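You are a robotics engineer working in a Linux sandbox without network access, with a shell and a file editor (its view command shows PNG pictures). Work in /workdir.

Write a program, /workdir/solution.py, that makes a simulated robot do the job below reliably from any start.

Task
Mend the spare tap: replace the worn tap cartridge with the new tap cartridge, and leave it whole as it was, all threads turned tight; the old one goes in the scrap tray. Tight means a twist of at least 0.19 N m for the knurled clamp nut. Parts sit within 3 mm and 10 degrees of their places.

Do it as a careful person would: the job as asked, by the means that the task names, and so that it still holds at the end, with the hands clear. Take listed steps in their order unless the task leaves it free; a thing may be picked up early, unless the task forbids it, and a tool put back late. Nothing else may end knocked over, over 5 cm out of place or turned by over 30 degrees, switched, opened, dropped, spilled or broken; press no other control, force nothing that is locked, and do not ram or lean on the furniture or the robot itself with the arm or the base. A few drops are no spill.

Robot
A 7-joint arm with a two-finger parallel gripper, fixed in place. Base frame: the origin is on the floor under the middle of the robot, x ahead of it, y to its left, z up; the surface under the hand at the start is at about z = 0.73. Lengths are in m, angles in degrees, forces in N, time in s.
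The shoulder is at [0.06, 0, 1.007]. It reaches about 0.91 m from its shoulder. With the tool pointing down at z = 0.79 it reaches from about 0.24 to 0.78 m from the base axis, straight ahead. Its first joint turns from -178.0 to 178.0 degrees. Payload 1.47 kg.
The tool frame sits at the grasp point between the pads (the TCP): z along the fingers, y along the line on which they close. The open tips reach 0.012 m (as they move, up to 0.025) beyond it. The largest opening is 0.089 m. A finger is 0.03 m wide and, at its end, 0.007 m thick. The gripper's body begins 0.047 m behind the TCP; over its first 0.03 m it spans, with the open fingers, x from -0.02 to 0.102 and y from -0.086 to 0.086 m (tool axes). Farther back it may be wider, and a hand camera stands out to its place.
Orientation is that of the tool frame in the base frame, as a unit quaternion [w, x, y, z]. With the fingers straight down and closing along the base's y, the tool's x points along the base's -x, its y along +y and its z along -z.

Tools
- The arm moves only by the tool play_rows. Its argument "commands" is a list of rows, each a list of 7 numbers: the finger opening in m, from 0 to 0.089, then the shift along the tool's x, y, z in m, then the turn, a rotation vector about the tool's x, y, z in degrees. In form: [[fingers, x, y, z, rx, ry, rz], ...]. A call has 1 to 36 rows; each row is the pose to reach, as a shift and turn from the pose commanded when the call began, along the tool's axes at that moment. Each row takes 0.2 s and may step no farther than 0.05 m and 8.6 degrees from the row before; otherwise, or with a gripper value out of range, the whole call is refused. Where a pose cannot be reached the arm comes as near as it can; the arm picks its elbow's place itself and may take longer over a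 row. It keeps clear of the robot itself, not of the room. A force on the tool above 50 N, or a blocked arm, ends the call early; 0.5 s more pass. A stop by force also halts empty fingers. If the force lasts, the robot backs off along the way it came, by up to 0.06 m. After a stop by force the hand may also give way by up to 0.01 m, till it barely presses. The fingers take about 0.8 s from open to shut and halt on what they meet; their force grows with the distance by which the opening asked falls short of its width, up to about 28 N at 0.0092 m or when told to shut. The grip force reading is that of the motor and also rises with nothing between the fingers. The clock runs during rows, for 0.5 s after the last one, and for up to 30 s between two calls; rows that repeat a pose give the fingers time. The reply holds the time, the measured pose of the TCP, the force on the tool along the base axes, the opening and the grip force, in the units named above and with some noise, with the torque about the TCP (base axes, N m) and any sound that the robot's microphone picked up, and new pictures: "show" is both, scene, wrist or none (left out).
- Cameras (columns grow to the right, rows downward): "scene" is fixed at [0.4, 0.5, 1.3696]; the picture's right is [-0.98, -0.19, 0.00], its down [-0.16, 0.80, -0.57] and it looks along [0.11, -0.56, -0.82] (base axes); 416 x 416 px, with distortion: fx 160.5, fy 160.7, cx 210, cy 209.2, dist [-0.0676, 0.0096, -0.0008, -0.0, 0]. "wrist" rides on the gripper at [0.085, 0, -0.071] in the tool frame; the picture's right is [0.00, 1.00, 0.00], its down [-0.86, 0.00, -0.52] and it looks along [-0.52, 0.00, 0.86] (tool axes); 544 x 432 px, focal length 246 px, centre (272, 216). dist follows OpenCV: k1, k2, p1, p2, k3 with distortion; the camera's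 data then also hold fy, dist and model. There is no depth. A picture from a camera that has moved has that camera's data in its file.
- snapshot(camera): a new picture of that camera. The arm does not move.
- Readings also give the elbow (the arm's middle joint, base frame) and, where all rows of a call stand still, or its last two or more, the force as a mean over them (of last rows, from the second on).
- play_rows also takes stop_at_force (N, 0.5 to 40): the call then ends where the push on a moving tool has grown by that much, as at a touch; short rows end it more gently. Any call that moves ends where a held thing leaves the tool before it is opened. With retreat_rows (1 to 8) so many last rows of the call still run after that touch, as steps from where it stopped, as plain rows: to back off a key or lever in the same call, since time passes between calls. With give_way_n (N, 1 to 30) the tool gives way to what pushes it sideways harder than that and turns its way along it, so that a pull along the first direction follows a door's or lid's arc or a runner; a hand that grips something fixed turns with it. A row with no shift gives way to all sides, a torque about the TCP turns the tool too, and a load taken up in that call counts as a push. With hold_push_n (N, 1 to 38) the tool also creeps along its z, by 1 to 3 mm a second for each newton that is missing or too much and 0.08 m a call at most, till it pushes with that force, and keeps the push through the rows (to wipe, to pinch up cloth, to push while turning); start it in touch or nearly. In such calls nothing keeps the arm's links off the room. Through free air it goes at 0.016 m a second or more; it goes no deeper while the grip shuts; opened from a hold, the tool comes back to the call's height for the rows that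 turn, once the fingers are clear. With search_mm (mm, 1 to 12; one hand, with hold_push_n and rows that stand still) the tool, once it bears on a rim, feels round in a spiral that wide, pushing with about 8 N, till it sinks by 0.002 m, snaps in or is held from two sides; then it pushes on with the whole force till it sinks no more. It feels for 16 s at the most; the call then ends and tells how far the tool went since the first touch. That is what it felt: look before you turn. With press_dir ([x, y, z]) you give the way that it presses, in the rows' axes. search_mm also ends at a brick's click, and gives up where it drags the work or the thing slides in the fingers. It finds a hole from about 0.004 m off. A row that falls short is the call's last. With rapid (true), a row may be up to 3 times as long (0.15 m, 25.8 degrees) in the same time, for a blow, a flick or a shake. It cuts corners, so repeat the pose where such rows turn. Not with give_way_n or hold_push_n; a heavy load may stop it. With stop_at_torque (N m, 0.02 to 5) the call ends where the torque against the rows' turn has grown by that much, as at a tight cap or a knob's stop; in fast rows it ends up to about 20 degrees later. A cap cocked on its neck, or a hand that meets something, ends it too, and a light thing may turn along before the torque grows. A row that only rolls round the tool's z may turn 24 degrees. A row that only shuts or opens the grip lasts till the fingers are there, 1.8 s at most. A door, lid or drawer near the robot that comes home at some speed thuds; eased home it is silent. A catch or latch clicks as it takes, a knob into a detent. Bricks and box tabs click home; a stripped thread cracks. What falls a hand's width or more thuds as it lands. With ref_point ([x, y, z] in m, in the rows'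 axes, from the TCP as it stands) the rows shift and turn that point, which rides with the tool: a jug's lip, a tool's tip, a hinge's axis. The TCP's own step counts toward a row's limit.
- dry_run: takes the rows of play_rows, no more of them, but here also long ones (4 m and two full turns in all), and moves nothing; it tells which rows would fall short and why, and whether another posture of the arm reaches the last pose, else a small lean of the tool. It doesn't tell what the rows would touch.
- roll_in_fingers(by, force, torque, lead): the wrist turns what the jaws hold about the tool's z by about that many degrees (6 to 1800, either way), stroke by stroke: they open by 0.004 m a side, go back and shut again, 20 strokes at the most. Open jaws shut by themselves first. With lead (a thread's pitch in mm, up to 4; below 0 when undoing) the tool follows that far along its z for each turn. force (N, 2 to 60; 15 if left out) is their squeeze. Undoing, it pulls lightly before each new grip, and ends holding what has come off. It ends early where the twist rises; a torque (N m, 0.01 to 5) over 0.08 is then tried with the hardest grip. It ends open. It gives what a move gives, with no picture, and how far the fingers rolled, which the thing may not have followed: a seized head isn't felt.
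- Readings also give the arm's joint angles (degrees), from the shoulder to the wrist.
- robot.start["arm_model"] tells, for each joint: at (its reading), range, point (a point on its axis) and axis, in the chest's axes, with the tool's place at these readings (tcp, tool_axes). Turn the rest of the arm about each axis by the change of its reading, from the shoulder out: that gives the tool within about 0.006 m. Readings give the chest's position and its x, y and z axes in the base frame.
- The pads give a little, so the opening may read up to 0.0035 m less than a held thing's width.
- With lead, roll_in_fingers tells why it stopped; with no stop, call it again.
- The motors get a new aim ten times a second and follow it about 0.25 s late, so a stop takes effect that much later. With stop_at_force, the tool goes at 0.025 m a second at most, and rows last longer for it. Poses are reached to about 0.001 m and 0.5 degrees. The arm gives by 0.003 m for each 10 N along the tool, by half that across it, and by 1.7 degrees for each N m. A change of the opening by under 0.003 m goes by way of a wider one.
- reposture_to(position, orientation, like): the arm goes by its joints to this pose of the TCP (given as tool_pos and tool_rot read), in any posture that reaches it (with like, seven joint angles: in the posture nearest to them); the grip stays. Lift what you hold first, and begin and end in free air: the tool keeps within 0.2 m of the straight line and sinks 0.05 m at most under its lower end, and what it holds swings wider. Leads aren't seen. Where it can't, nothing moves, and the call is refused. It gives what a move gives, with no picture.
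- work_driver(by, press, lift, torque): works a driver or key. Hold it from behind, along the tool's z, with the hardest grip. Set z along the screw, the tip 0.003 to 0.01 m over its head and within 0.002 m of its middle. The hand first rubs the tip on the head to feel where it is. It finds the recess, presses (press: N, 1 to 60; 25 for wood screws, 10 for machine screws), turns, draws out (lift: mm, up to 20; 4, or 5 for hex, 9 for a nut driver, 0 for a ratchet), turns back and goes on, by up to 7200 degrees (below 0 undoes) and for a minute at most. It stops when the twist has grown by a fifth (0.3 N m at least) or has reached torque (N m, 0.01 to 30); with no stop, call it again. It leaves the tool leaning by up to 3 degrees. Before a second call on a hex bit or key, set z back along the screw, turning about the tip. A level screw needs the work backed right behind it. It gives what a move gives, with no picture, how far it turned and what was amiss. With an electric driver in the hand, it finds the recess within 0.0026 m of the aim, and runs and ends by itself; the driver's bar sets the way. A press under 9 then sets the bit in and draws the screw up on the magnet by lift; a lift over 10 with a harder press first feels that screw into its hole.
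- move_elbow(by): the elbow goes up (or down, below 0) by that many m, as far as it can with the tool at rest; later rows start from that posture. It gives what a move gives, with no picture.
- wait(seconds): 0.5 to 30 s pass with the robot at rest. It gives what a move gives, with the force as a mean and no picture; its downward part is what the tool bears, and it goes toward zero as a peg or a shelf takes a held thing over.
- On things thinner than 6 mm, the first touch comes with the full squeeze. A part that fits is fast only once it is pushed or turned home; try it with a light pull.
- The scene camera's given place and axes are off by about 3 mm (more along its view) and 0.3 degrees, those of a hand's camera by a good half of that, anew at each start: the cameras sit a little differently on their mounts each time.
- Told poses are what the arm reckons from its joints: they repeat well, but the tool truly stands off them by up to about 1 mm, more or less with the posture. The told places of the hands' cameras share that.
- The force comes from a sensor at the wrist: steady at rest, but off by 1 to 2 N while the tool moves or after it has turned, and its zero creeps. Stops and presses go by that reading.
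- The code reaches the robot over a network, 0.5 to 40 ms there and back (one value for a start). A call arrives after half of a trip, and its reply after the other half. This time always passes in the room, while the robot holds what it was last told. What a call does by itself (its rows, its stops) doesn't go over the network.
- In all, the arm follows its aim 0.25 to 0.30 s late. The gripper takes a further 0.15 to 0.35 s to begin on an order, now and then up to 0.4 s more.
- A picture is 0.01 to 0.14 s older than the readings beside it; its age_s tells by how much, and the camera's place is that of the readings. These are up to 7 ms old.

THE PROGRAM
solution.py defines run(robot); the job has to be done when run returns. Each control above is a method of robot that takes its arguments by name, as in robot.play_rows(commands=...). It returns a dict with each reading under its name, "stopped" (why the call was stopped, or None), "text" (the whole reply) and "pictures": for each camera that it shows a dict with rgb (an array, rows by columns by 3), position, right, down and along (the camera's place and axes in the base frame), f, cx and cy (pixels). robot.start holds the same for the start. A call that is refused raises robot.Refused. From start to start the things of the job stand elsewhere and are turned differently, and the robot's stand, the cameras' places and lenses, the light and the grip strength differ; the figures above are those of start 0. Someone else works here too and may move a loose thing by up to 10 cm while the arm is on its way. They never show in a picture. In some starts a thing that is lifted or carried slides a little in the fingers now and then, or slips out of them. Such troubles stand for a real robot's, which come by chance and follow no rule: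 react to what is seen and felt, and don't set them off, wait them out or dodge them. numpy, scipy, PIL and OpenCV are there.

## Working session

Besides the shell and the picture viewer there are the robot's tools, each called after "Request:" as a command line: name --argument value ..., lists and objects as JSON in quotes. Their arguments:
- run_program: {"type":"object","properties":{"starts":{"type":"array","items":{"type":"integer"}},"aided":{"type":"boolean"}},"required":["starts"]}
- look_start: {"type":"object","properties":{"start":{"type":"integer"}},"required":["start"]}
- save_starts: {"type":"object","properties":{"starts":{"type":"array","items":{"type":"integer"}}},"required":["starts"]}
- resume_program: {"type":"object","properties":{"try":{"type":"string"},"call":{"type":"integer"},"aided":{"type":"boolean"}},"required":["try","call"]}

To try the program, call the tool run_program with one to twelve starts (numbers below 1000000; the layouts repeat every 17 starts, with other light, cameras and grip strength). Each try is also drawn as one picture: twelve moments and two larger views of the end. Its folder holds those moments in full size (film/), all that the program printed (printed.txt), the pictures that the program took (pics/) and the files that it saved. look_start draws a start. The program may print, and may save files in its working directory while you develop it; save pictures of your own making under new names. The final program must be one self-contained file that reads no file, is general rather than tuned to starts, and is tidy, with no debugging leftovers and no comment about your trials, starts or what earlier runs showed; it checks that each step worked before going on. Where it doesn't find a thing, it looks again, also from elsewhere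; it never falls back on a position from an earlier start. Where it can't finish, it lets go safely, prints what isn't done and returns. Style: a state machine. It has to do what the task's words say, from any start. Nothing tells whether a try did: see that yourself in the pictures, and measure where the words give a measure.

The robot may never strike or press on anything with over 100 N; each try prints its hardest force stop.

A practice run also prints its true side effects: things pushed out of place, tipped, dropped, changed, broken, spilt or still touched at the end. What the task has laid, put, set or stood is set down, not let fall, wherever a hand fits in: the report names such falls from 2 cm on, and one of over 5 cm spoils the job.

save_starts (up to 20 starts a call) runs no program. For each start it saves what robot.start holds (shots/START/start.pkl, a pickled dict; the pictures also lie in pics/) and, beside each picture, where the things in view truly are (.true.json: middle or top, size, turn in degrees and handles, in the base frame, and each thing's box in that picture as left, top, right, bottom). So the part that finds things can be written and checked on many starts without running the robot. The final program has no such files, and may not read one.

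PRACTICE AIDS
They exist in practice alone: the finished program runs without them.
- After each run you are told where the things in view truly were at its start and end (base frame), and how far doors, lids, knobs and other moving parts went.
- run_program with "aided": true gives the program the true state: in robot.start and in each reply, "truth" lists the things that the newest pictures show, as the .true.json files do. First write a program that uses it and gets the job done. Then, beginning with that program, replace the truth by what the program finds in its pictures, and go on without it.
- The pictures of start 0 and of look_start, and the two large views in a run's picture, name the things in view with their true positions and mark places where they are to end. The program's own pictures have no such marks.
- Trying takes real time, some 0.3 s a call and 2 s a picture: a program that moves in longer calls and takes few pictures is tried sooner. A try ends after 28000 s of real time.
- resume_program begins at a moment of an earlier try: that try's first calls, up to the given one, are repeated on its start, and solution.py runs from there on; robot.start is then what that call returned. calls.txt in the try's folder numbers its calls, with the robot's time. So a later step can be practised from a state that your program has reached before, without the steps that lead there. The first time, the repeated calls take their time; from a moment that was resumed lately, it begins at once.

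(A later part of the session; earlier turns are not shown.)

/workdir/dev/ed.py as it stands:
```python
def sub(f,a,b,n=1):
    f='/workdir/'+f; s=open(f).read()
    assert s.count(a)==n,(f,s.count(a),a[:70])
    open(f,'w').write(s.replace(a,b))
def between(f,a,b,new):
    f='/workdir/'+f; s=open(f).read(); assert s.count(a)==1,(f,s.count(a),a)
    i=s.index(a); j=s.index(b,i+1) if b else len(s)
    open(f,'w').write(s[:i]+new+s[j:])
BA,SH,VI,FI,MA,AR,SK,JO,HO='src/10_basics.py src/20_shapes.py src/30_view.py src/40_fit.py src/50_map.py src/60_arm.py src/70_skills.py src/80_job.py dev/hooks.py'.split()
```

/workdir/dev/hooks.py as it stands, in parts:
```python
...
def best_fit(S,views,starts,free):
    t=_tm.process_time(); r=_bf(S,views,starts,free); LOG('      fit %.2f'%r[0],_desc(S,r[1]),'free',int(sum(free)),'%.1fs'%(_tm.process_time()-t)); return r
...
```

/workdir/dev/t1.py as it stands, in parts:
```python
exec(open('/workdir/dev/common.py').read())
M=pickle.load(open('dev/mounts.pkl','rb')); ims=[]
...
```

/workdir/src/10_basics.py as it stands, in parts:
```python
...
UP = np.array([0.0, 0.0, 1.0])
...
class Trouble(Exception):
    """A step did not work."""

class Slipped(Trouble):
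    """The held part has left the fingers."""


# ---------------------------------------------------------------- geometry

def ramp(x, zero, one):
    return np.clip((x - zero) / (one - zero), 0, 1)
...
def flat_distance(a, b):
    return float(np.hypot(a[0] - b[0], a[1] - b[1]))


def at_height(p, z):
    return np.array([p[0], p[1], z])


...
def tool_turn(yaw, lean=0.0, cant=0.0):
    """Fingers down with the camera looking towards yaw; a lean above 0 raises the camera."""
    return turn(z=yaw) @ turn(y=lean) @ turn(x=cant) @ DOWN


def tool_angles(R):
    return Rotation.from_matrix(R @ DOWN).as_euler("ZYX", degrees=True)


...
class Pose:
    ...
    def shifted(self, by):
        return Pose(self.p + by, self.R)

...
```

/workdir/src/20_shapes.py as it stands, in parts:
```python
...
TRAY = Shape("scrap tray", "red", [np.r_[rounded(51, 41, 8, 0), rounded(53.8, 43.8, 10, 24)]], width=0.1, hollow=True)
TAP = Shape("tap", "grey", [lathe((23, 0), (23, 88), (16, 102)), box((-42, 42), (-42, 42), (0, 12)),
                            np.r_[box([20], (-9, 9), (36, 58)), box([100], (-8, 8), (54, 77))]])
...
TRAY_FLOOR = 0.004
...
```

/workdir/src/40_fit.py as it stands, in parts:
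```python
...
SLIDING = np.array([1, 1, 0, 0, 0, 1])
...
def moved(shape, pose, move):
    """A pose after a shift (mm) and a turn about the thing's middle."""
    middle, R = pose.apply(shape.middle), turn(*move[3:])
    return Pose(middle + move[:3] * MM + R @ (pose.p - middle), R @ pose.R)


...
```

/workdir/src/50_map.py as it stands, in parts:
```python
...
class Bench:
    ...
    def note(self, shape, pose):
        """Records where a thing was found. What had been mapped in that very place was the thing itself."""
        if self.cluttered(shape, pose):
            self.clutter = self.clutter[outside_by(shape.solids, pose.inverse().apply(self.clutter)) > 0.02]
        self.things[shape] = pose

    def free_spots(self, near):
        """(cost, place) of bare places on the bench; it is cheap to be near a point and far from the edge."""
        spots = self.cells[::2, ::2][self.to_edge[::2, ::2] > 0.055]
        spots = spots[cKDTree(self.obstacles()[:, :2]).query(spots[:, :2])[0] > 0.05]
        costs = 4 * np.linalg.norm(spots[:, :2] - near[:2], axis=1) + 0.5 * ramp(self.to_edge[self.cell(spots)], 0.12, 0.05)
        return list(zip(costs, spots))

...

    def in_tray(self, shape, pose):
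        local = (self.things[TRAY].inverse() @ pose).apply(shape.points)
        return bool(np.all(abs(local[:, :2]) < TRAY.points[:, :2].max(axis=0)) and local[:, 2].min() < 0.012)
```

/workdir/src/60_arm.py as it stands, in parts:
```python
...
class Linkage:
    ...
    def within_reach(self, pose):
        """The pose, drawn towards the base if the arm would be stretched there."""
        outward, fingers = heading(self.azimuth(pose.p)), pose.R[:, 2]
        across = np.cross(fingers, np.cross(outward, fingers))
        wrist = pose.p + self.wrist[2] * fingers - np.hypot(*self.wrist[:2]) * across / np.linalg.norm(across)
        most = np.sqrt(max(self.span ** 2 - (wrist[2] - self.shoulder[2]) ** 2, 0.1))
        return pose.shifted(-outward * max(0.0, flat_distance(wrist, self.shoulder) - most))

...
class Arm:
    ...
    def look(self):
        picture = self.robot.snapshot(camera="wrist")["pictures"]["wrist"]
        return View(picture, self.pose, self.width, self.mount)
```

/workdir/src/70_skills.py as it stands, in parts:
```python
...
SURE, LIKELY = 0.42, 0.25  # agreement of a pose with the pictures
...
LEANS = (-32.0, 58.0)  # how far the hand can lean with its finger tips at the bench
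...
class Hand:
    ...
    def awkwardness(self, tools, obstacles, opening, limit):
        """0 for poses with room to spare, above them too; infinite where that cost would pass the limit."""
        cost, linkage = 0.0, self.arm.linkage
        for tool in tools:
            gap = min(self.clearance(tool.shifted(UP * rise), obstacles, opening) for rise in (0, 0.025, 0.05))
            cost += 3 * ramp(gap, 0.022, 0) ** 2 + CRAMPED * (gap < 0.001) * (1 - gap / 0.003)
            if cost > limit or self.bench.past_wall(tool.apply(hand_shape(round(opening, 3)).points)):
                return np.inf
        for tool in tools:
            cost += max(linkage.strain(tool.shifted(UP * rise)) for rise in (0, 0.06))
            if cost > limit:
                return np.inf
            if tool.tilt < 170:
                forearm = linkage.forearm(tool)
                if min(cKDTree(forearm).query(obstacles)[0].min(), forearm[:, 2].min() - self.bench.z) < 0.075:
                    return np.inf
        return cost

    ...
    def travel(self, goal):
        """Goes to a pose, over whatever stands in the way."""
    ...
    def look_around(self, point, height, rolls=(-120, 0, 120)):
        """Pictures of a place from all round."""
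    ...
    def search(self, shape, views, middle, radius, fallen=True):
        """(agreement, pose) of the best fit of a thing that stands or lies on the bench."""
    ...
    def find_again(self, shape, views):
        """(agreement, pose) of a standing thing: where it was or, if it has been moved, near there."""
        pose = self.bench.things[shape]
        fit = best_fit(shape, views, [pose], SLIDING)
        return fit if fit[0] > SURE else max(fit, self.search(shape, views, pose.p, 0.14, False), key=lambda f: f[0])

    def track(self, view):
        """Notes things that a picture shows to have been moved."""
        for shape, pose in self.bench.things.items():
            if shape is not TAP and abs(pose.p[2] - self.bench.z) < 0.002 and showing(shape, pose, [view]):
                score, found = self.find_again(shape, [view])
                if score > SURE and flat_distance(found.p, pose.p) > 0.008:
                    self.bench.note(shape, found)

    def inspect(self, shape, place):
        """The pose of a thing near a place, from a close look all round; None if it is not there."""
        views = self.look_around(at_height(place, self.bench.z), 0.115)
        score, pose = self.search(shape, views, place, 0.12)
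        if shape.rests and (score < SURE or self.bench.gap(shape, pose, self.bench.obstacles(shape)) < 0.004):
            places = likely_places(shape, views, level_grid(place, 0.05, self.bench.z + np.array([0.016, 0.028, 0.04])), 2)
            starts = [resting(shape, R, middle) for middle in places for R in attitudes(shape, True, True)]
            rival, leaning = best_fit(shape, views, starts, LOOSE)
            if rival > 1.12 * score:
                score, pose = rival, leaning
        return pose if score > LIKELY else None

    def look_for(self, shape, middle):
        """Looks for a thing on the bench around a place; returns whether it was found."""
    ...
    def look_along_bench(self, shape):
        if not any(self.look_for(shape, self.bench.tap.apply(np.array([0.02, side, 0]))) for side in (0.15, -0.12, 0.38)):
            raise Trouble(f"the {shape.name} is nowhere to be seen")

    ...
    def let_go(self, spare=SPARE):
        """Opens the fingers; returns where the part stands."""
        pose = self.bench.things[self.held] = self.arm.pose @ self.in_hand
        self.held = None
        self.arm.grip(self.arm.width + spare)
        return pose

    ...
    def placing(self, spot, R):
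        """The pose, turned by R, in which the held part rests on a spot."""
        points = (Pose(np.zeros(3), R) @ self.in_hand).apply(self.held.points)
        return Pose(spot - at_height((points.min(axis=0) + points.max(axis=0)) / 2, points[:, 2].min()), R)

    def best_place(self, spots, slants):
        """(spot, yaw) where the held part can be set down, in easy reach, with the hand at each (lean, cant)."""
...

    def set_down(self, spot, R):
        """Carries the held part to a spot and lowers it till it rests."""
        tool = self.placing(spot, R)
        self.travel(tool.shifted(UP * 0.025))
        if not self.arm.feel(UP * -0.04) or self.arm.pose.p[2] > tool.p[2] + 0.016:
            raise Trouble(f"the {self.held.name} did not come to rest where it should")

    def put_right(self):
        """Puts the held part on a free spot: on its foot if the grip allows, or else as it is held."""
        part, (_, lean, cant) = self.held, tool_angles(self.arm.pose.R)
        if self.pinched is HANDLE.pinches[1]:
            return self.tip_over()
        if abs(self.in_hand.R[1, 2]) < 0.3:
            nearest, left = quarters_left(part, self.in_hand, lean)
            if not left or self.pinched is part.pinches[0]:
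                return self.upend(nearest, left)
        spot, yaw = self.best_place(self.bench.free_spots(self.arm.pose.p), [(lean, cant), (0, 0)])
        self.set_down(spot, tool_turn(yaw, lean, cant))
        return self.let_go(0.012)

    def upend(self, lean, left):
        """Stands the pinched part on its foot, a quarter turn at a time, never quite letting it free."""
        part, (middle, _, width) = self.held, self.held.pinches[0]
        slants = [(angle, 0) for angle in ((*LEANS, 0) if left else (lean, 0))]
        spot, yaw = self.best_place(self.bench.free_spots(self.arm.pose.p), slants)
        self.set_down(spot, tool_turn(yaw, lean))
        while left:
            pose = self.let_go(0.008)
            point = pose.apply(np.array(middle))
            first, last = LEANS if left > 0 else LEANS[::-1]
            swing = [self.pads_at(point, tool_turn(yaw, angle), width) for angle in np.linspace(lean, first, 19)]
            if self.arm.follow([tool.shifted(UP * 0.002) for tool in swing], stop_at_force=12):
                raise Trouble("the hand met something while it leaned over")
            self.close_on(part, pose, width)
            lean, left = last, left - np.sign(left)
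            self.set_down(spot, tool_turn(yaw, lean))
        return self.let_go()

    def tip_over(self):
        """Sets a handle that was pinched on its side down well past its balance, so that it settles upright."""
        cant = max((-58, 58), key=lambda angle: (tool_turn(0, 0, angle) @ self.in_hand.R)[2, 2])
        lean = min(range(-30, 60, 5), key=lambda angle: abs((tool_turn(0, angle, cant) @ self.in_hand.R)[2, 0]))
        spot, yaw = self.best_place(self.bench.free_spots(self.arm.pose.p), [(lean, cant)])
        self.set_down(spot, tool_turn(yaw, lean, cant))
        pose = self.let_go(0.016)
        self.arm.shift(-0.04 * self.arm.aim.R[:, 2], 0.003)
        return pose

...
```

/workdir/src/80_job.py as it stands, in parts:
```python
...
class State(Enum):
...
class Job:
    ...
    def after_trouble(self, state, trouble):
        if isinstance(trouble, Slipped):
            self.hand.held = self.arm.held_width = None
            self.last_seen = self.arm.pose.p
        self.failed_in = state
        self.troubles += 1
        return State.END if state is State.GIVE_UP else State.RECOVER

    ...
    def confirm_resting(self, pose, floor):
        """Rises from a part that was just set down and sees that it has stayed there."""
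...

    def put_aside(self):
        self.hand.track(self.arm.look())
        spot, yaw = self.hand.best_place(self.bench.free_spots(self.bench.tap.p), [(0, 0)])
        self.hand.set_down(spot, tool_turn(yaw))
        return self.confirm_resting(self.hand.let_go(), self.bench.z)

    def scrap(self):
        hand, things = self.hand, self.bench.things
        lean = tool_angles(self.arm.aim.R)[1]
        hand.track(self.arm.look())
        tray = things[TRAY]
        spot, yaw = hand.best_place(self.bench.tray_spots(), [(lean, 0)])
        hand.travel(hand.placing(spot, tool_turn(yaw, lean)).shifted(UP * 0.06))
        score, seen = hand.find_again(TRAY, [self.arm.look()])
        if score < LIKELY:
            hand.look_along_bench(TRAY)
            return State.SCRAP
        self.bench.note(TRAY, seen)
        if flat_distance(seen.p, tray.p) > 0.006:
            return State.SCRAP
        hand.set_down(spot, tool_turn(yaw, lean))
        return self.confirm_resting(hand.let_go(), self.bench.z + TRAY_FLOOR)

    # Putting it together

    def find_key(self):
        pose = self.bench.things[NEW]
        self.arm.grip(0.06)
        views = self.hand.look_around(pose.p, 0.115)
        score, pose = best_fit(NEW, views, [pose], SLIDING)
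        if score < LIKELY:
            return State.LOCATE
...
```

```bash
cd /workdir; cat > /tmp/e1.py <<'EOF'
import sys; sys.path.insert(0,'/workdir/dev')
from ed import *
sub(BA,'''class Slipped(Trouble):
    """The held part has left the fingers."""
''','''class Slipped(Trouble):
    """The held part has left the fingers."""


class Lost(Trouble):
    """A thing was looked for all along the bench in vain."""
''')
sub(SK,'''raise Trouble(f"the {shape.name} is nowhere to be seen")''','''raise Lost(f"the {shape.name} is nowhere to be seen")''')
sub(JO,'''        self.troubles += 1
''','''        self.troubles += 10 if isinstance(trouble, Lost) else 1
''')
between(SK,'''    def track(self, view):''','''    def inspect(self''','''    def track(self, views):
        """Notes things near the hand that the pictures show to have been moved; returns whether there were any."""
        changed = False
        for shape, pose in list(self.bench.things.items()):
            if shape is not TAP and abs(pose.p[2] - self.bench.z) < 0.002 and flat_distance(pose.p, self.arm.pose.p) < 0.25:
                score, found = self.find_again(shape, views)
                if score > SURE and flat_distance(found.p, pose.p) > 0.006:
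                    self.bench.note(shape, found)
                    changed = True
        return changed

''')
sub(SK,'''        views = self.look_around(at_height(place, self.bench.z), 0.115)
        score, pose = self.search(shape, views, place, 0.12)
''','''        views = self.look_around(at_height(place, self.bench.z), 0.115)
        self.track(views)
        score, pose = self.search(shape, views, place, 0.12)
''')
sub(SK,'''    def set_down(self, spot, R):''','''    def find_place(self, spots, slants):
        """Hovers over the best of some spots, and chooses again if things there turn out to have been moved."""
        _, lean, cant = tool_angles(self.arm.aim.R)
        for _ in range(3):
            spot, yaw = self.best_place(spots(), [(lean, cant)] + slants)
            self.travel(self.placing(spot, tool_turn(yaw, lean, cant)).shifted(UP * 0.05))
            if not self.track([self.arm.look()]):
                return spot, yaw
        raise Trouble("the things on the bench do not stay where they are seen")

    def free_place(self, near, *slants):
        return self.find_place(lambda: self.bench.free_spots(near), list(slants))

    def set_down(self, spot, R):''')
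sub(SK,'''self.best_place(self.bench.free_spots(self.arm.pose.p), [(lean, cant), (0, 0)])''','''self.free_place(self.arm.pose.p, (0, 0))''')
sub(SK,'''self.best_place(self.bench.free_spots(self.arm.pose.p), slants)''','''self.free_place(self.arm.pose.p, *slants)''')
sub(SK,'''self.best_place(self.bench.free_spots(self.arm.pose.p), [(lean, cant)])''','''self.free_place(self.arm.pose.p, (lean, cant))''')
between(JO,'''    def put_aside(self):''','''    # Putting it together''','''    def put_aside(self):
        spot, yaw = self.hand.free_place(self.bench.tap.p)
        self.hand.set_down(spot, tool_turn(yaw))
        return self.confirm_resting(self.hand.let_go(), self.bench.z)

    def scrap(self):
        hand, lean = self.hand, tool_angles(self.arm.aim.R)[1]
        spot, yaw = hand.find_place(self.bench.tray_spots, [])
        score, seen = best_fit(TRAY, [self.arm.look()], [self.bench.things[TRAY]], SLIDING)
        if score < LIKELY or flat_distance(seen.p, self.bench.things[TRAY].p) > 0.008:
            if not hand.look_for(TRAY, spot):
                hand.look_along_bench(TRAY)
            return State.SCRAP
        hand.set_down(spot, tool_turn(yaw, lean))
        return self.confirm_resting(hand.let_go(), self.bench.z + TRAY_FLOOR)

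''')
sub(SK,'''        cost, linkage = 0.0, self.arm.linkage
        for tool in tools:
            gap =''','''        cost, linkage = 0.0, self.arm.linkage
        if any(flat_distance(linkage.within_reach(tool).p, tool.p) > 0.03 for tool in tools):
            return np.inf
        for tool in tools:
            gap =''')
EOF
python /tmp/e1.py && dev/build dev/hooks.py; cat dev/common.py; grep -n "TRAY" src/70_skills.py src/80_job.py src/50_map.py
```

```text
import glob,pickle,sys,os,time
exec(''.join(open(f).read() for f in sorted(glob.glob('/workdir/src/*.py'))))
from PIL import Image
np.set_printoptions(precision=4, suppress=True, linewidth=200)
def load(f,mount=None):
    r=pickle.load(open(f,'rb')); q=r['tool_rot']
    v=View(r['pictures']['wrist'],Pose(np.array(r['tool_pos']),Rotation.from_quat([*q[1:],q[0]]).as_matrix()),r['grip_width'],Pose(np.zeros(3)) if mount is None else mount if isinstance(mount,Pose) else Pose(mount[:3],turn(*mount[3:])))
    v.truth={x['name']:x for x in (r.get('truth') or [])}; v.file=f
    return v
def tile(ims,cols,out):
    H=max(i.shape[0] for i in ims);W=max(i.shape[1] for i in ims)
    m=np.zeros((-(-len(ims)//cols)*H,cols*W,3),np.uint8)
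    for j,i in enumerate(ims): m[j//cols*H:j//cols*H+i.shape[0],j%cols*W:j%cols*W+i.shape[1]]=i if i.ndim==3 else i[...,None]
    Image.fromarray(m).save(f'/workdir/pics/{out}.png')
def u8(x,g=210): return np.clip(x*g,0,255).astype(np.uint8)
def calib(d,verbose=False):
    m=Pose(np.zeros(3)); vs=[load(f'{d}/{n}.pkl',m) for n in ('map1','top','h0','h90','h180') if os.path.exists(f'{d}/{n}.pkl')]+[load(sorted(glob.glob(d+'/h_grip*.pkl'),key=len)[0],m)]
    T=np.array([*vs[0].truth['tap cover']['centre'][:2],0.886]); h=vs[0].truth['tap cover']['yaw']-90
    obs=[min(v.dot_pairs(),key=lambda p:np.linalg.norm(p.mean(0)-v.project(T))) for v in vs]
    def res(x):
        m.p=x[:3]*MM; m.R=turn(*x[3:6]); c=T+[x[6]*MM,x[7]*MM,0]; e=heading(h+x[8]-90)*x[9]*MM
        return np.concatenate([(v.project(np.array([c+e,c-e]))-o).ravel()/0.3 for v,o in zip(vs,obs)]+[x[:3]/2,x[3:6]/0.2])
    s=least_squares(res,np.r_[np.zeros(9),4]); r=res(s.x)
    if verbose: print(d,np.round(s.x,2),'rms px',np.round(np.sqrt(np.mean(r[:-6]**2))*0.3,2))
    return np.r_[m.p,turn_vector(m.R)]
SH={'h':(HANDLE,'tap handle'),'c':(COVER,'tap cover'),'n':(NUT,'knurled clamp nut'),'w':(WORN,'worn tap cartridge'),'k':(NEW,'tap cartridge')}
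def tpose(v,c):
    x=v.truth.get(SH[c][1])
    if not x or x['tilt']>3: return None
    h=x['yaw']-90; p=at_height(x['centre'],x['foot_top_z'][0])-heading(h)*{'h':0.029,'w':0.0017,'k':0.0017}.get(c,0)
    return Pose(p,turn(z=h))
def crop(v,centre,half,size=400,pts=(),label='',gamma=0.7):
    c=v.project(centre); s=size/(2*half)
    M=np.array([[s,0,size/2-s*c[0]],[0,s,size/2-s*c[1]]])
    im=cv2.warpAffine(u8(v.rgb.clip(0)**gamma),M,(size,size),flags=cv2.INTER_CUBIC)
    for P,col in pts:
        for q in P: cv2.circle(im,tuple(int(x) for x in np.round(((q-c)*s+size/2)*4)),4,col,-1,cv2.LINE_AA,2)
    cv2.putText(im,label,(3,12),0,0.42,(255,0,255),1)
    return im
def overlay(S,P,v,size=300,label='',k=0.9):
    X,N,I=outline(S,P,v); a=v.project(P.apply(S.points))
    return crop(v,P.apply((S.points.max(0)+S.points.min(0))/2),np.ptp(a,axis=0).max()*k,size,[(v.project(P.apply(X)),(0,255,0))],label)
def alltruth(d,names):
    tr={}
    for n in names: tr.update({x['name']:x for x in pickle.load(open(f'{d}/{n}.pkl','rb')).get('truth') or []})
    return tr
NAMES={s.name:s for s in (HANDLE,COVER,NUT,WORN,NEW,TRAY,TAP)}
def loadm(f):
    return load(f,pickle.load(open(f,'rb'))['mount'])
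def loadbench(d):
    b=pickle.load(open(d+'/bench.pkl','rb')); B=Bench(Pose(**b['tap']))
    B.things={NAMES[k]:Pose(**v) for k,v in b['things'].items()}; B.clutter=b['clutter']; B.wall=b.get('wall',-0.27); B.leaflets=[Pose(**v) for v in b.get('leaflets',[])]; B.to_edge=b['to_edge']
    return B
def plan(B,truth=None,extra=(),size=700,half=0.45,centre=None):
    c=B.tap.apply(np.array([0,0.12,0])) if centre is None else centre; s=size/2/half
    def px(p): p=np.atleast_2d(p); return np.round(np.stack([size/2-(p[:,1]-c[1])*s,size/2-(p[:,0]-c[0])*s],1)).astype(int)
    im=np.full((size,size,3),90,np.uint8)
    for q in px(B.cells[B.to_edge>0]): cv2.circle(im,tuple(map(int,q)),int(s*0.008)+1,(235,235,235),-1)
    P=B.obstacles(); P=P[np.argsort(P[:,2])]
    col=cv2.applyColorMap(np.clip((P[:,2]-B.z)/0.3*255,0,255).astype(np.uint8)[None],cv2.COLORMAP_JET)[0][:,::-1]
    for q,k in zip(px(P),col): cv2.circle(im,tuple(map(int,q)),max(1,int(s*0.004)),tuple(map(int,k)),-1)
    for x in [x for x in (truth or {}).values() if len(x['size'])==3 and 'centre' in x]:
        a=Pose(np.array(x['centre']),turn(z=x['yaw'])).apply(np.array([[-1,-1,0],[1,-1,0],[1,1,0],[-1,1,0]])*np.array(x['size'])/2)
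        cv2.polylines(im,[px(a).astype(np.int32)],True,(255,0,255),1)
    for P,k in extra:
        for q in px(P): cv2.circle(im,tuple(map(int,q)),1,k,-1)
    return im
src/80_job.py:138:        for shape in (NEW, TRAY):
src/80_job.py:143:        for shape in (NEW, TRAY):
src/80_job.py:224:        score, seen = best_fit(TRAY, [self.arm.look()], [self.bench.things[TRAY]], SLIDING)
src/80_job.py:225:        if score < LIKELY or flat_distance(seen.p, self.bench.things[TRAY].p) > 0.008:
src/80_job.py:226:            if not hand.look_for(TRAY, spot):
src/80_job.py:227:                hand.look_along_bench(TRAY)
src/80_job.py:230:        return self.confirm_resting(hand.let_go(), self.bench.z + TRAY_FLOOR)
src/50_map.py:155:        spots = box(range(-30, 31, 15), range(-20, 21, 10), [TRAY_FLOOR / MM])
src/50_map.py:156:        return list(zip(40 * np.linalg.norm(spots[:, :2], axis=1), self.things[TRAY].apply(spots)))
src/50_map.py:159:        local = (self.things[TRAY].inverse() @ pose).apply(shape.points)
src/50_map.py:160:        return bool(np.all(abs(local[:, :2]) < TRAY.points[:, :2].max(axis=0)) and local[:, 2].min() < 0.012)
```

```bash
cd /workdir; cat > /tmp/e2.py <<'EOF'
import sys; sys.path.insert(0,'/workdir/dev')
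from ed import *
between(SK,'''    def find_place(self''','''    def set_down(self''','''    def find_place(self, spots, *slants):
        """Hovers over the best of some spots, and chooses again if things there turn out to have been moved."""
        for _ in range(3):
            spot, yaw = self.best_place(spots(), slants)
            self.travel(self.placing(spot, tool_turn(yaw, *slants[0])).shifted(UP * 0.05))
            if not self.track([self.arm.look()]):
                return spot, yaw
        raise Trouble("the things on the bench do not stay where they are seen")

    def free_place(self, *slants):
        """(spot, yaw) of a bare place near the hand, from which the held part can be picked up again."""
        near = self.arm.pose.p
        return self.find_place(lambda: self.bench.free_spots(near), (0, 0), *slants)

''')
sub(SK,'self.free_place(self.arm.pose.p, (0, 0))','self.free_place((lean, cant))')
sub(SK,'''        slants = [(angle, 0) for angle in ((*LEANS, 0) if left else (lean, 0))]
        spot, yaw = self.free_place(self.arm.pose.p, *slants)
''','''        spot, yaw = self.free_place(*[(angle, 0) for angle in (LEANS if left else [lean])])
''')
sub(SK,'self.free_place(self.arm.pose.p, (lean, cant))','self.free_place((lean, cant))')
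sub(JO,'self.hand.free_place(self.bench.tap.p)','self.hand.free_place()')
between(JO,'''    def scrap(self):''','''    # Putting it together''','''    def scrap(self):
        hand, things, lean = self.hand, self.bench.things, tool_angles(self.arm.aim.R)[1]
        if TRAY not in things:
            hand.look_along_bench(TRAY)
        spot, yaw = hand.find_place(self.bench.tray_spots, (lean, 0))
        score, seen = best_fit(TRAY, [self.arm.look()], [things[TRAY]], SLIDING)
        if score < LIKELY or flat_distance(seen.p, things[TRAY].p) > 0.008:
            hand.look_for(TRAY, spot)
            return State.SCRAP
        hand.set_down(spot, tool_turn(yaw, lean))
        return self.confirm_resting(hand.let_go(), self.bench.z + TRAY_FLOOR)

''')
sub(MA,'''    def in_tray(self, shape, pose):
''','''    def in_tray(self, shape, pose):
        if TRAY not in self.things:
            return False
''')
EOF
python /tmp/e2.py && dev/build dev/hooks.py
```

```text
(no output)
```

Request:
run_program --starts '[6,13,14,15,16,20,24,26,29,25]' --aided true

```text
start 6: the program ran to its end; ended at 670 s after 342 calls; force stops 0; side effects: none; picture: runs/019_start6/film.png
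truly, at the start (base frame, m): tap cartridge middle [0.6, 0.276, 0.764], turned -71.0 degrees; tap cover middle [0.585, 0.4, 0.836], turned -90.0 degrees; tap handle middle [0.556, 0.4, 0.873], turned -90.0 degrees; scrap top [0.653, 0.115, 0.734], turned -119.0 degrees; pump barrel middle [0.525, 0.015, 0.792], turned 0.0 degrees
truly, at the end (base frame, m): tap cover middle [0.585, 0.4, 0.836], turned -62.0 degrees; tap handle middle [0.556, 0.4, 0.873], turned -90.0 degrees; worn tap cartridge middle [0.65, 0.117, 0.768], turned -90.0 degrees; scrap top [0.653, 0.115, 0.734], turned -119.0 degrees; tap leaflet middle [0.789, 0.438, 0.863], turned -90.0 degrees
The tap is mended and the worn cartridge is in the scrap tray.

start 13: the program ran to its end; ended at 1646 s after 756 calls; force stops 0; side effects: none; picture: runs/019_start13/film.png
truly, at the start (base frame, m): tap cartridge middle [0.534, 0.113, 0.764], turned 150.0 degrees; tap cover middle [0.585, 0.35, 0.836], turned -90.0 degrees; tap handle middle [0.556, 0.35, 0.873], turned -90.0 degrees; scrap top [0.648, 0.079, 0.734], turned -93.0 degrees
truly, at the end (base frame, m): tap cartridge middle [0.583, 0.35, 0.842], turned -89.0 degrees; tap cover middle [0.585, 0.35, 0.836], turned -58.0 degrees; tap handle middle [0.603, 0.207, 0.743], turned -129.0 degrees; worn tap cartridge middle [0.646, 0.078, 0.768], turned -90.0 degrees; scrap top [0.648, 0.079, 0.734], turned -93.0 degrees; scrap tray middle [0.648, 0.079, 0.742], turned -93.0 degrees; tap leaflet middle [0.764, 0.392, 0.863], turned -89.0 degrees; pump barrel middle [0.525, -0.035, 0.792], turned 0.0 degrees; drying block middle [0.525, -0.101, 0.752], turned 90.0 degrees; pump head middle [0.62, -0.126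, 0.741], turned 0.0 degrees; pump spring middle [0.525, -0.126, 0.749], turned 0.0 degrees; pump piston middle [0.525, -0.17, 0.759], turned 0.0 degrees
Not done: fit the handle

start 14: the program ran to its end; ended at 644 s after 332 calls; force stops 0; side effects: none; picture: runs/019_start14/film.png
truly, at the start (base frame, m): tap cartridge middle [0.444, 0.227, 0.764], turned -126.0 degrees; tap cover middle [0.485, 0.35, 0.836], turned -90.0 degrees; tap handle middle [0.456, 0.35, 0.873], turned -90.0 degrees; scrap top [0.603, 0.053, 0.734], turned -100.0 degrees; pump barrel middle [0.425, -0.035, 0.792], turned 0.0 degrees; tap leaflet middle [0.665, 0.365, 0.863], turned -95.0 degrees
truly, at the end (base frame, m): tap cover middle [0.485, 0.35, 0.836], turned -159.0 degrees; tap handle middle [0.456, 0.35, 0.873], turned -90.0 degrees; worn tap cartridge middle [0.601, 0.054, 0.768], turned -90.0 degrees; scrap top [0.603, 0.053, 0.734], turned -100.0 degrees; tap leaflet middle [0.665, 0.365, 0.863], turned -95.0 degrees
The tap is mended and the worn cartridge is in the scrap tray.

start 15: the program ran to its end; ended at 638 s after 346 calls; force stops 0; side effects: none; picture: runs/019_start15/film.png
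truly, at the start (base frame, m): tap cartridge middle [0.388, 0.258, 0.764], turned -106.0 degrees; tap cover middle [0.385, 0.35, 0.836], turned -90.0 degrees; tap handle middle [0.356, 0.35, 0.873], turned -90.0 degrees; scrap top [0.483, 0.063, 0.734], turned -119.0 degrees
truly, at the end (base frame, m): tap cover middle [0.385, 0.35, 0.836], turned -49.0 degrees; tap handle middle [0.356, 0.35, 0.873], turned -90.0 degrees; worn tap cartridge middle [0.48, 0.064, 0.768], turned -90.0 degrees; scrap top [0.483, 0.063, 0.734], turned -119.0 degrees; tap leaflet middle [0.583, 0.374, 0.863], turned -92.0 degrees
The tap is mended and the worn cartridge is in the scrap tray.

start 16: the program ran to its end; ended at 674 s after 332 calls; force stops 0; side effects: none; picture: runs/019_start16/film.png
truly, at the start (base frame, m): tap cartridge middle [0.405, 0.449, 0.764], turned 13.0 degrees; tap cover middle [0.485, 0.5, 0.836], turned -90.0 degrees; tap handle middle [0.456, 0.5, 0.873], turned -90.0 degrees; scrap top [0.453, 0.275, 0.734], turned 28.0 degrees
truly, at the end (base frame, m): tap cover middle [0.485, 0.5, 0.836], turned 100.0 degrees; tap handle middle [0.456, 0.499, 0.873], turned -89.0 degrees; worn tap cartridge middle [0.449, 0.275, 0.768], turned -90.0 degrees; scrap top [0.453, 0.275, 0.734], turned 28.0 degrees; tap leaflet middle [0.644, 0.398, 0.863], turned -94.0 degrees; scrap tray middle [0.453, 0.275, 0.742], turned 28.0 degrees
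The tap is mended and the worn cartridge is in the scrap tray.

start 20: the program ran to its end; ended at 655 s after 331 calls; force stops 0; side effects: none; picture: runs/019_start20/film.png
truly, at the start (base frame, m): tap cartridge middle [0.472, 0.154, 0.764], turned 46.0 degrees; tap cover middle [0.535, 0.35, 0.836], turned -90.0 degrees; tap handle middle [0.506, 0.35, 0.873], turned -90.0 degrees; scrap top [0.649, 0.017, 0.734], turned -79.0 degrees
truly, at the end (base frame, m): tap cover middle [0.535, 0.35, 0.836], turned -144.0 degrees; tap handle middle [0.506, 0.351, 0.873], turned -91.0 degrees; worn tap cartridge middle [0.647, 0.015, 0.768], turned -90.0 degrees; scrap top [0.649, 0.017, 0.734], turned -79.0 degrees; tap leaflet middle [0.69, 0.322, 0.863], turned -93.0 degrees
The tap is mended and the worn cartridge is in the scrap tray.

start 24: the program ran to its end; ended at 676 s after 338 calls; force stops 0; side effects: none; picture: runs/019_start24/film.png
truly, at the start (base frame, m): tap cartridge middle [0.464, 0.335, 0.764], turned -15.0 degrees; tap cover middle [0.535, 0.4, 0.836], turned -90.0 degrees; tap handle middle [0.506, 0.4, 0.873], turned -90.0 degrees; scrap top [0.507, 0.154, 0.734], turned 66.0 degrees; scrap tray middle [0.507, 0.154, 0.742], turned 66.0 degrees; pump barrel middle [0.475, 0.015, 0.792], turned 0.0 degrees; valve ball middle [0.475, -0.036, 0.761], turned 0.0 degrees; tap leaflet middle [0.717, 0.428, 0.863], turned -90.0 degrees; drying block middle [0.475, -0.051, 0.752], turned 90.0 degrees
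truly, at the end (base frame, m): tap cover middle [0.535, 0.4, 0.836], turned -75.0 degrees; tap handle middle [0.506, 0.4, 0.873], turned -90.0 degrees; worn tap cartridge middle [0.503, 0.153, 0.768], turned -90.0 degrees; scrap top [0.507, 0.154, 0.734], turned 66.0 degrees; tap leaflet middle [0.717, 0.428, 0.863], turned -90.0 degrees; scrap tray middle [0.507, 0.154, 0.742], turned 66.0 degrees
The tap is mended and the worn cartridge is in the scrap tray.

start 26: the program ran to its end; ended at 712 s after 372 calls; force stops 0; side effects: none; picture: runs/019_start26/film.png
truly, at the start (base frame, m): tap cartridge middle [0.382, 0.346, 0.764], turned -109.0 degrees; tap cover middle [0.435, 0.45, 0.836], turned -90.0 degrees; tap handle middle [0.406, 0.45, 0.873], turned -90.0 degrees; scrap top [0.648, 0.132, 0.734], turned -107.0 degrees; tap leaflet middle [0.606, 0.429, 0.863], turned -82.0 degrees
truly, at the end (base frame, m): tap cover middle [0.435, 0.45, 0.836], turned 42.0 degrees; tap handle middle [0.406, 0.45, 0.873], turned -90.0 degrees; worn tap cartridge middle [0.649, 0.131, 0.768], turned 50.0 degrees; scrap top [0.648, 0.132, 0.734], turned -107.0 degrees; tap leaflet middle [0.606, 0.429, 0.863], turned -82.0 degrees
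The tap is mended and the worn cartridge is in the scrap tray.

start 29: the program ran to its end; ended at 665 s after 339 calls; force stops 0; side effects: none; picture: runs/019_start29/film.png
truly, at the start (base frame, m): tap cartridge middle [0.436, 0.273, 0.764], turned -156.0 degrees; tap cover middle [0.535, 0.35, 0.836], turned -90.0 degrees; tap handle middle [0.506, 0.35, 0.873], turned -90.0 degrees; scrap top [0.64, 0.035, 0.734], turned -91.0 degrees; pump barrel middle [0.475, -0.035, 0.792], turned 0.0 degrees; valve ball middle [0.475, -0.086, 0.761], turned 0.0 degrees; drying block middle [0.475, -0.101, 0.752], turned 90.0 degrees; pump spring middle [0.475, -0.126, 0.749], turned 0.0 degrees; pump piston middle [0.475, -0.17, 0.759], turned 0.0 degrees; pump head middle [0.57, -0.126, 0.741], turned 0.0 degrees; dispenser jar middle [0.5, -0.27, 0.782], turned -90.0 degrees
truly, at the end (base frame, m): tap cover middle [0.535, 0.35, 0.836], turned 43.0 degrees; tap handle middle [0.506, 0.35, 0.873], turned -90.0 degrees; worn tap cartridge middle [0.638, 0.035, 0.768], turned -90.0 degrees; scrap top [0.64, 0.035, 0.734], turned -91.0 degrees; tap leaflet middle [0.725, 0.409, 0.863], turned -94.0 degrees
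The tap is mended and the worn cartridge is in the scrap tray.

start 25: the program ran to its end; ended at 1016 s after 449 calls; force stops 0; side effects: none; picture: runs/019_start25/film.png
truly, at the start (base frame, m): tap cartridge middle [0.461, 0.119, 0.764], turned 140.0 degrees; tap cover middle [0.435, 0.3, 0.836], turned -90.0 degrees; tap handle middle [0.406, 0.3, 0.873], turned -90.0 degrees; scrap top [0.542, -0.004, 0.734], turned -64.0 degrees
truly, at the end (base frame, m): tap cover middle [0.435, 0.3, 0.836], turned -78.0 degrees; tap handle middle [0.406, 0.299, 0.873], turned -87.0 degrees; worn tap cartridge middle [0.539, -0.006, 0.768], turned -90.0 degrees; scrap top [0.542, -0.004, 0.734], turned -64.0 degrees; tap leaflet middle [0.615, 0.34, 0.863], turned -95.0 degrees
PUT_ASIDE: it slipped out of the fingers
STAND_UP: it slipped out of the fingers
STAND_UP: it slipped out of the fingers
The tap is mended and the worn cartridge is in the scrap tray.
```

```bash
cd /workdir; dev/sum 019 | cut -c1-900
```

```text
## runs/019_start13  221 pics cpu 340  | tap  -4 11 yaw -0 | disp -2 -6 yaw -0
off:ha@91 LOCATE:ha@98 off:co@121 off:cl@176 off:wo@193 fit:ne@218 fit:cl@239 fit:co@313 PICK_UP:ha@327 LOCATE:ha@330 PICK_UP:ha@343 LOCATE:ha@346 PICK_UP:ha@359 LOCATE:ha@365 PICK_UP:ha@381 LOCATE:ha@387 PICK_UP:ha@403 LOCATE:ha@409 PICK_UP:ha@425 LOCATE:ha@431 PICK_UP:ha@447 LOCATE:ha@453 PICK_UP:ha@469 LOCATE:ha@475 PICK_UP:ha@491 LOCATE:ha@497 PICK_UP:ha@513 LOCATE:ha@519 PICK_UP:ha@535 LOCATE:ha@541 PICK_UP:ha@557 LOCATE:ha@563 PICK_UP:ha@579 LOCATE:ha@585 PICK_UP:ha@601 LOCATE:ha@607 PICK_UP:ha@623 LOCATE:ha@629 PICK_UP:ha@645 LOCATE:ha@651 PICK_UP:ha@667 LOCATE:ha@673 PICK_UP:ha@689 LOCATE:ha@695 PICK_UP:ha@711 LOCATE:ha@717 PICK_UP:ha@733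 LOCATE:ha@739 GIVE_UP:ha@755 
## runs/019_start14  59 pics cpu 40  | tap  2 9 yaw -0 | disp -1 -11 yaw -0
off:ha@89 off:co@103 off:cl@157 off:wo@176 fit:ne@200 fit:cl@225 fit:co@299 fit:ha@318 WITHDRAW:ca@331 
## runs/019_start15  59 pics cpu 51  | tap  -2 10 yaw -0 | disp -4 -11 yaw 1
off:ha@95 off:co@110 off:cl@165 off:wo@180 fit:ne@204 fit:cl@229 fit:co@307 fit:ha@328 WITHDRAW:ca@345 
## runs/019_start16  59 pics cpu 51  | tap  1 7 yaw 0 | disp -2 -12 yaw 0
off:ha@92 off:co@109 off:cl@164 off:wo@182 fit:ne@207 fit:cl@229 fit:co@293 fit:ha@314 WITHDRAW:ca@331 
## runs/019_start20  59 pics cpu 47  | tap  3 11 yaw 1 | disp -1 -10 yaw 1
off:ha@90 off:co@107 off:cl@160 off:wo@177 fit:ne@201 fit:cl@224 fit:co@299 fit:ha@317 WITHDRAW:ca@330 
## runs/019_start24  70 pics cpu 49  | tap  -1 12 yaw 0 | disp 2 -9 yaw -1
off:ha@117 off:co@130 off:cl@183 off:wo@197 fit:ne@223 fit:cl@244 fit:co@305 fit:ha@324 WITHDRAW:ca@337 
## runs/019_start25  86 pics cpu 157  | tap  -3 12 yaw 1 | disp -7 -9 yaw 1
off:ha@92 [Slipped it slipped out of the fingers] RECOVER:ha@93 LOCATE:ha@95 STAND_UP:ha@108 [Slipped it slipped out of the fingers] RECOVER:ha@123 LOCATE:ha@125 STAND_UP:ha@138 [Slipped it slipped out of the fingers] RECOVER:ha@146 LOCATE:ha@148 STAND_UP:ha@185 off:co@216 off:cl@269 off:wo@286 fit:ne@309 fit:cl@328 fit:co@414 fit:ha@435 WITHDRAW:ca@448 
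## runs/019_start26  67 pics cpu 54  | tap  -0 12 yaw -0 | disp 1 -6 yaw -0
off:ha@97 off:co@114 off:cl@169 off:wo@188 fit:ne@215 fit:cl@238 PICK_UP:co@304 LOCATE:co@308 fit:co@332 fit:ha@354 WITHDRAW:ca@371 
## runs/019_start29  59 pics cpu 48  | tap  -0 8 yaw 1 | disp -4 -12 yaw 0
off:ha@93 off:co@106 off:cl@161 off:wo@181 fit:ne@208 fit:cl@233 fit:co@303 fit:ha@325 WITHDRAW:ca@338 
## runs/019_start6  59 pics cpu 47  | tap  -1 8 yaw 1 | disp 1 -9 yaw -0
off:ha@91 off:co@111 off:cl@166 off:wo@182 fit:ne@207 fit:cl@228 fit:co@306 fit:ha@329 WITHDRAW:ca@341 
```

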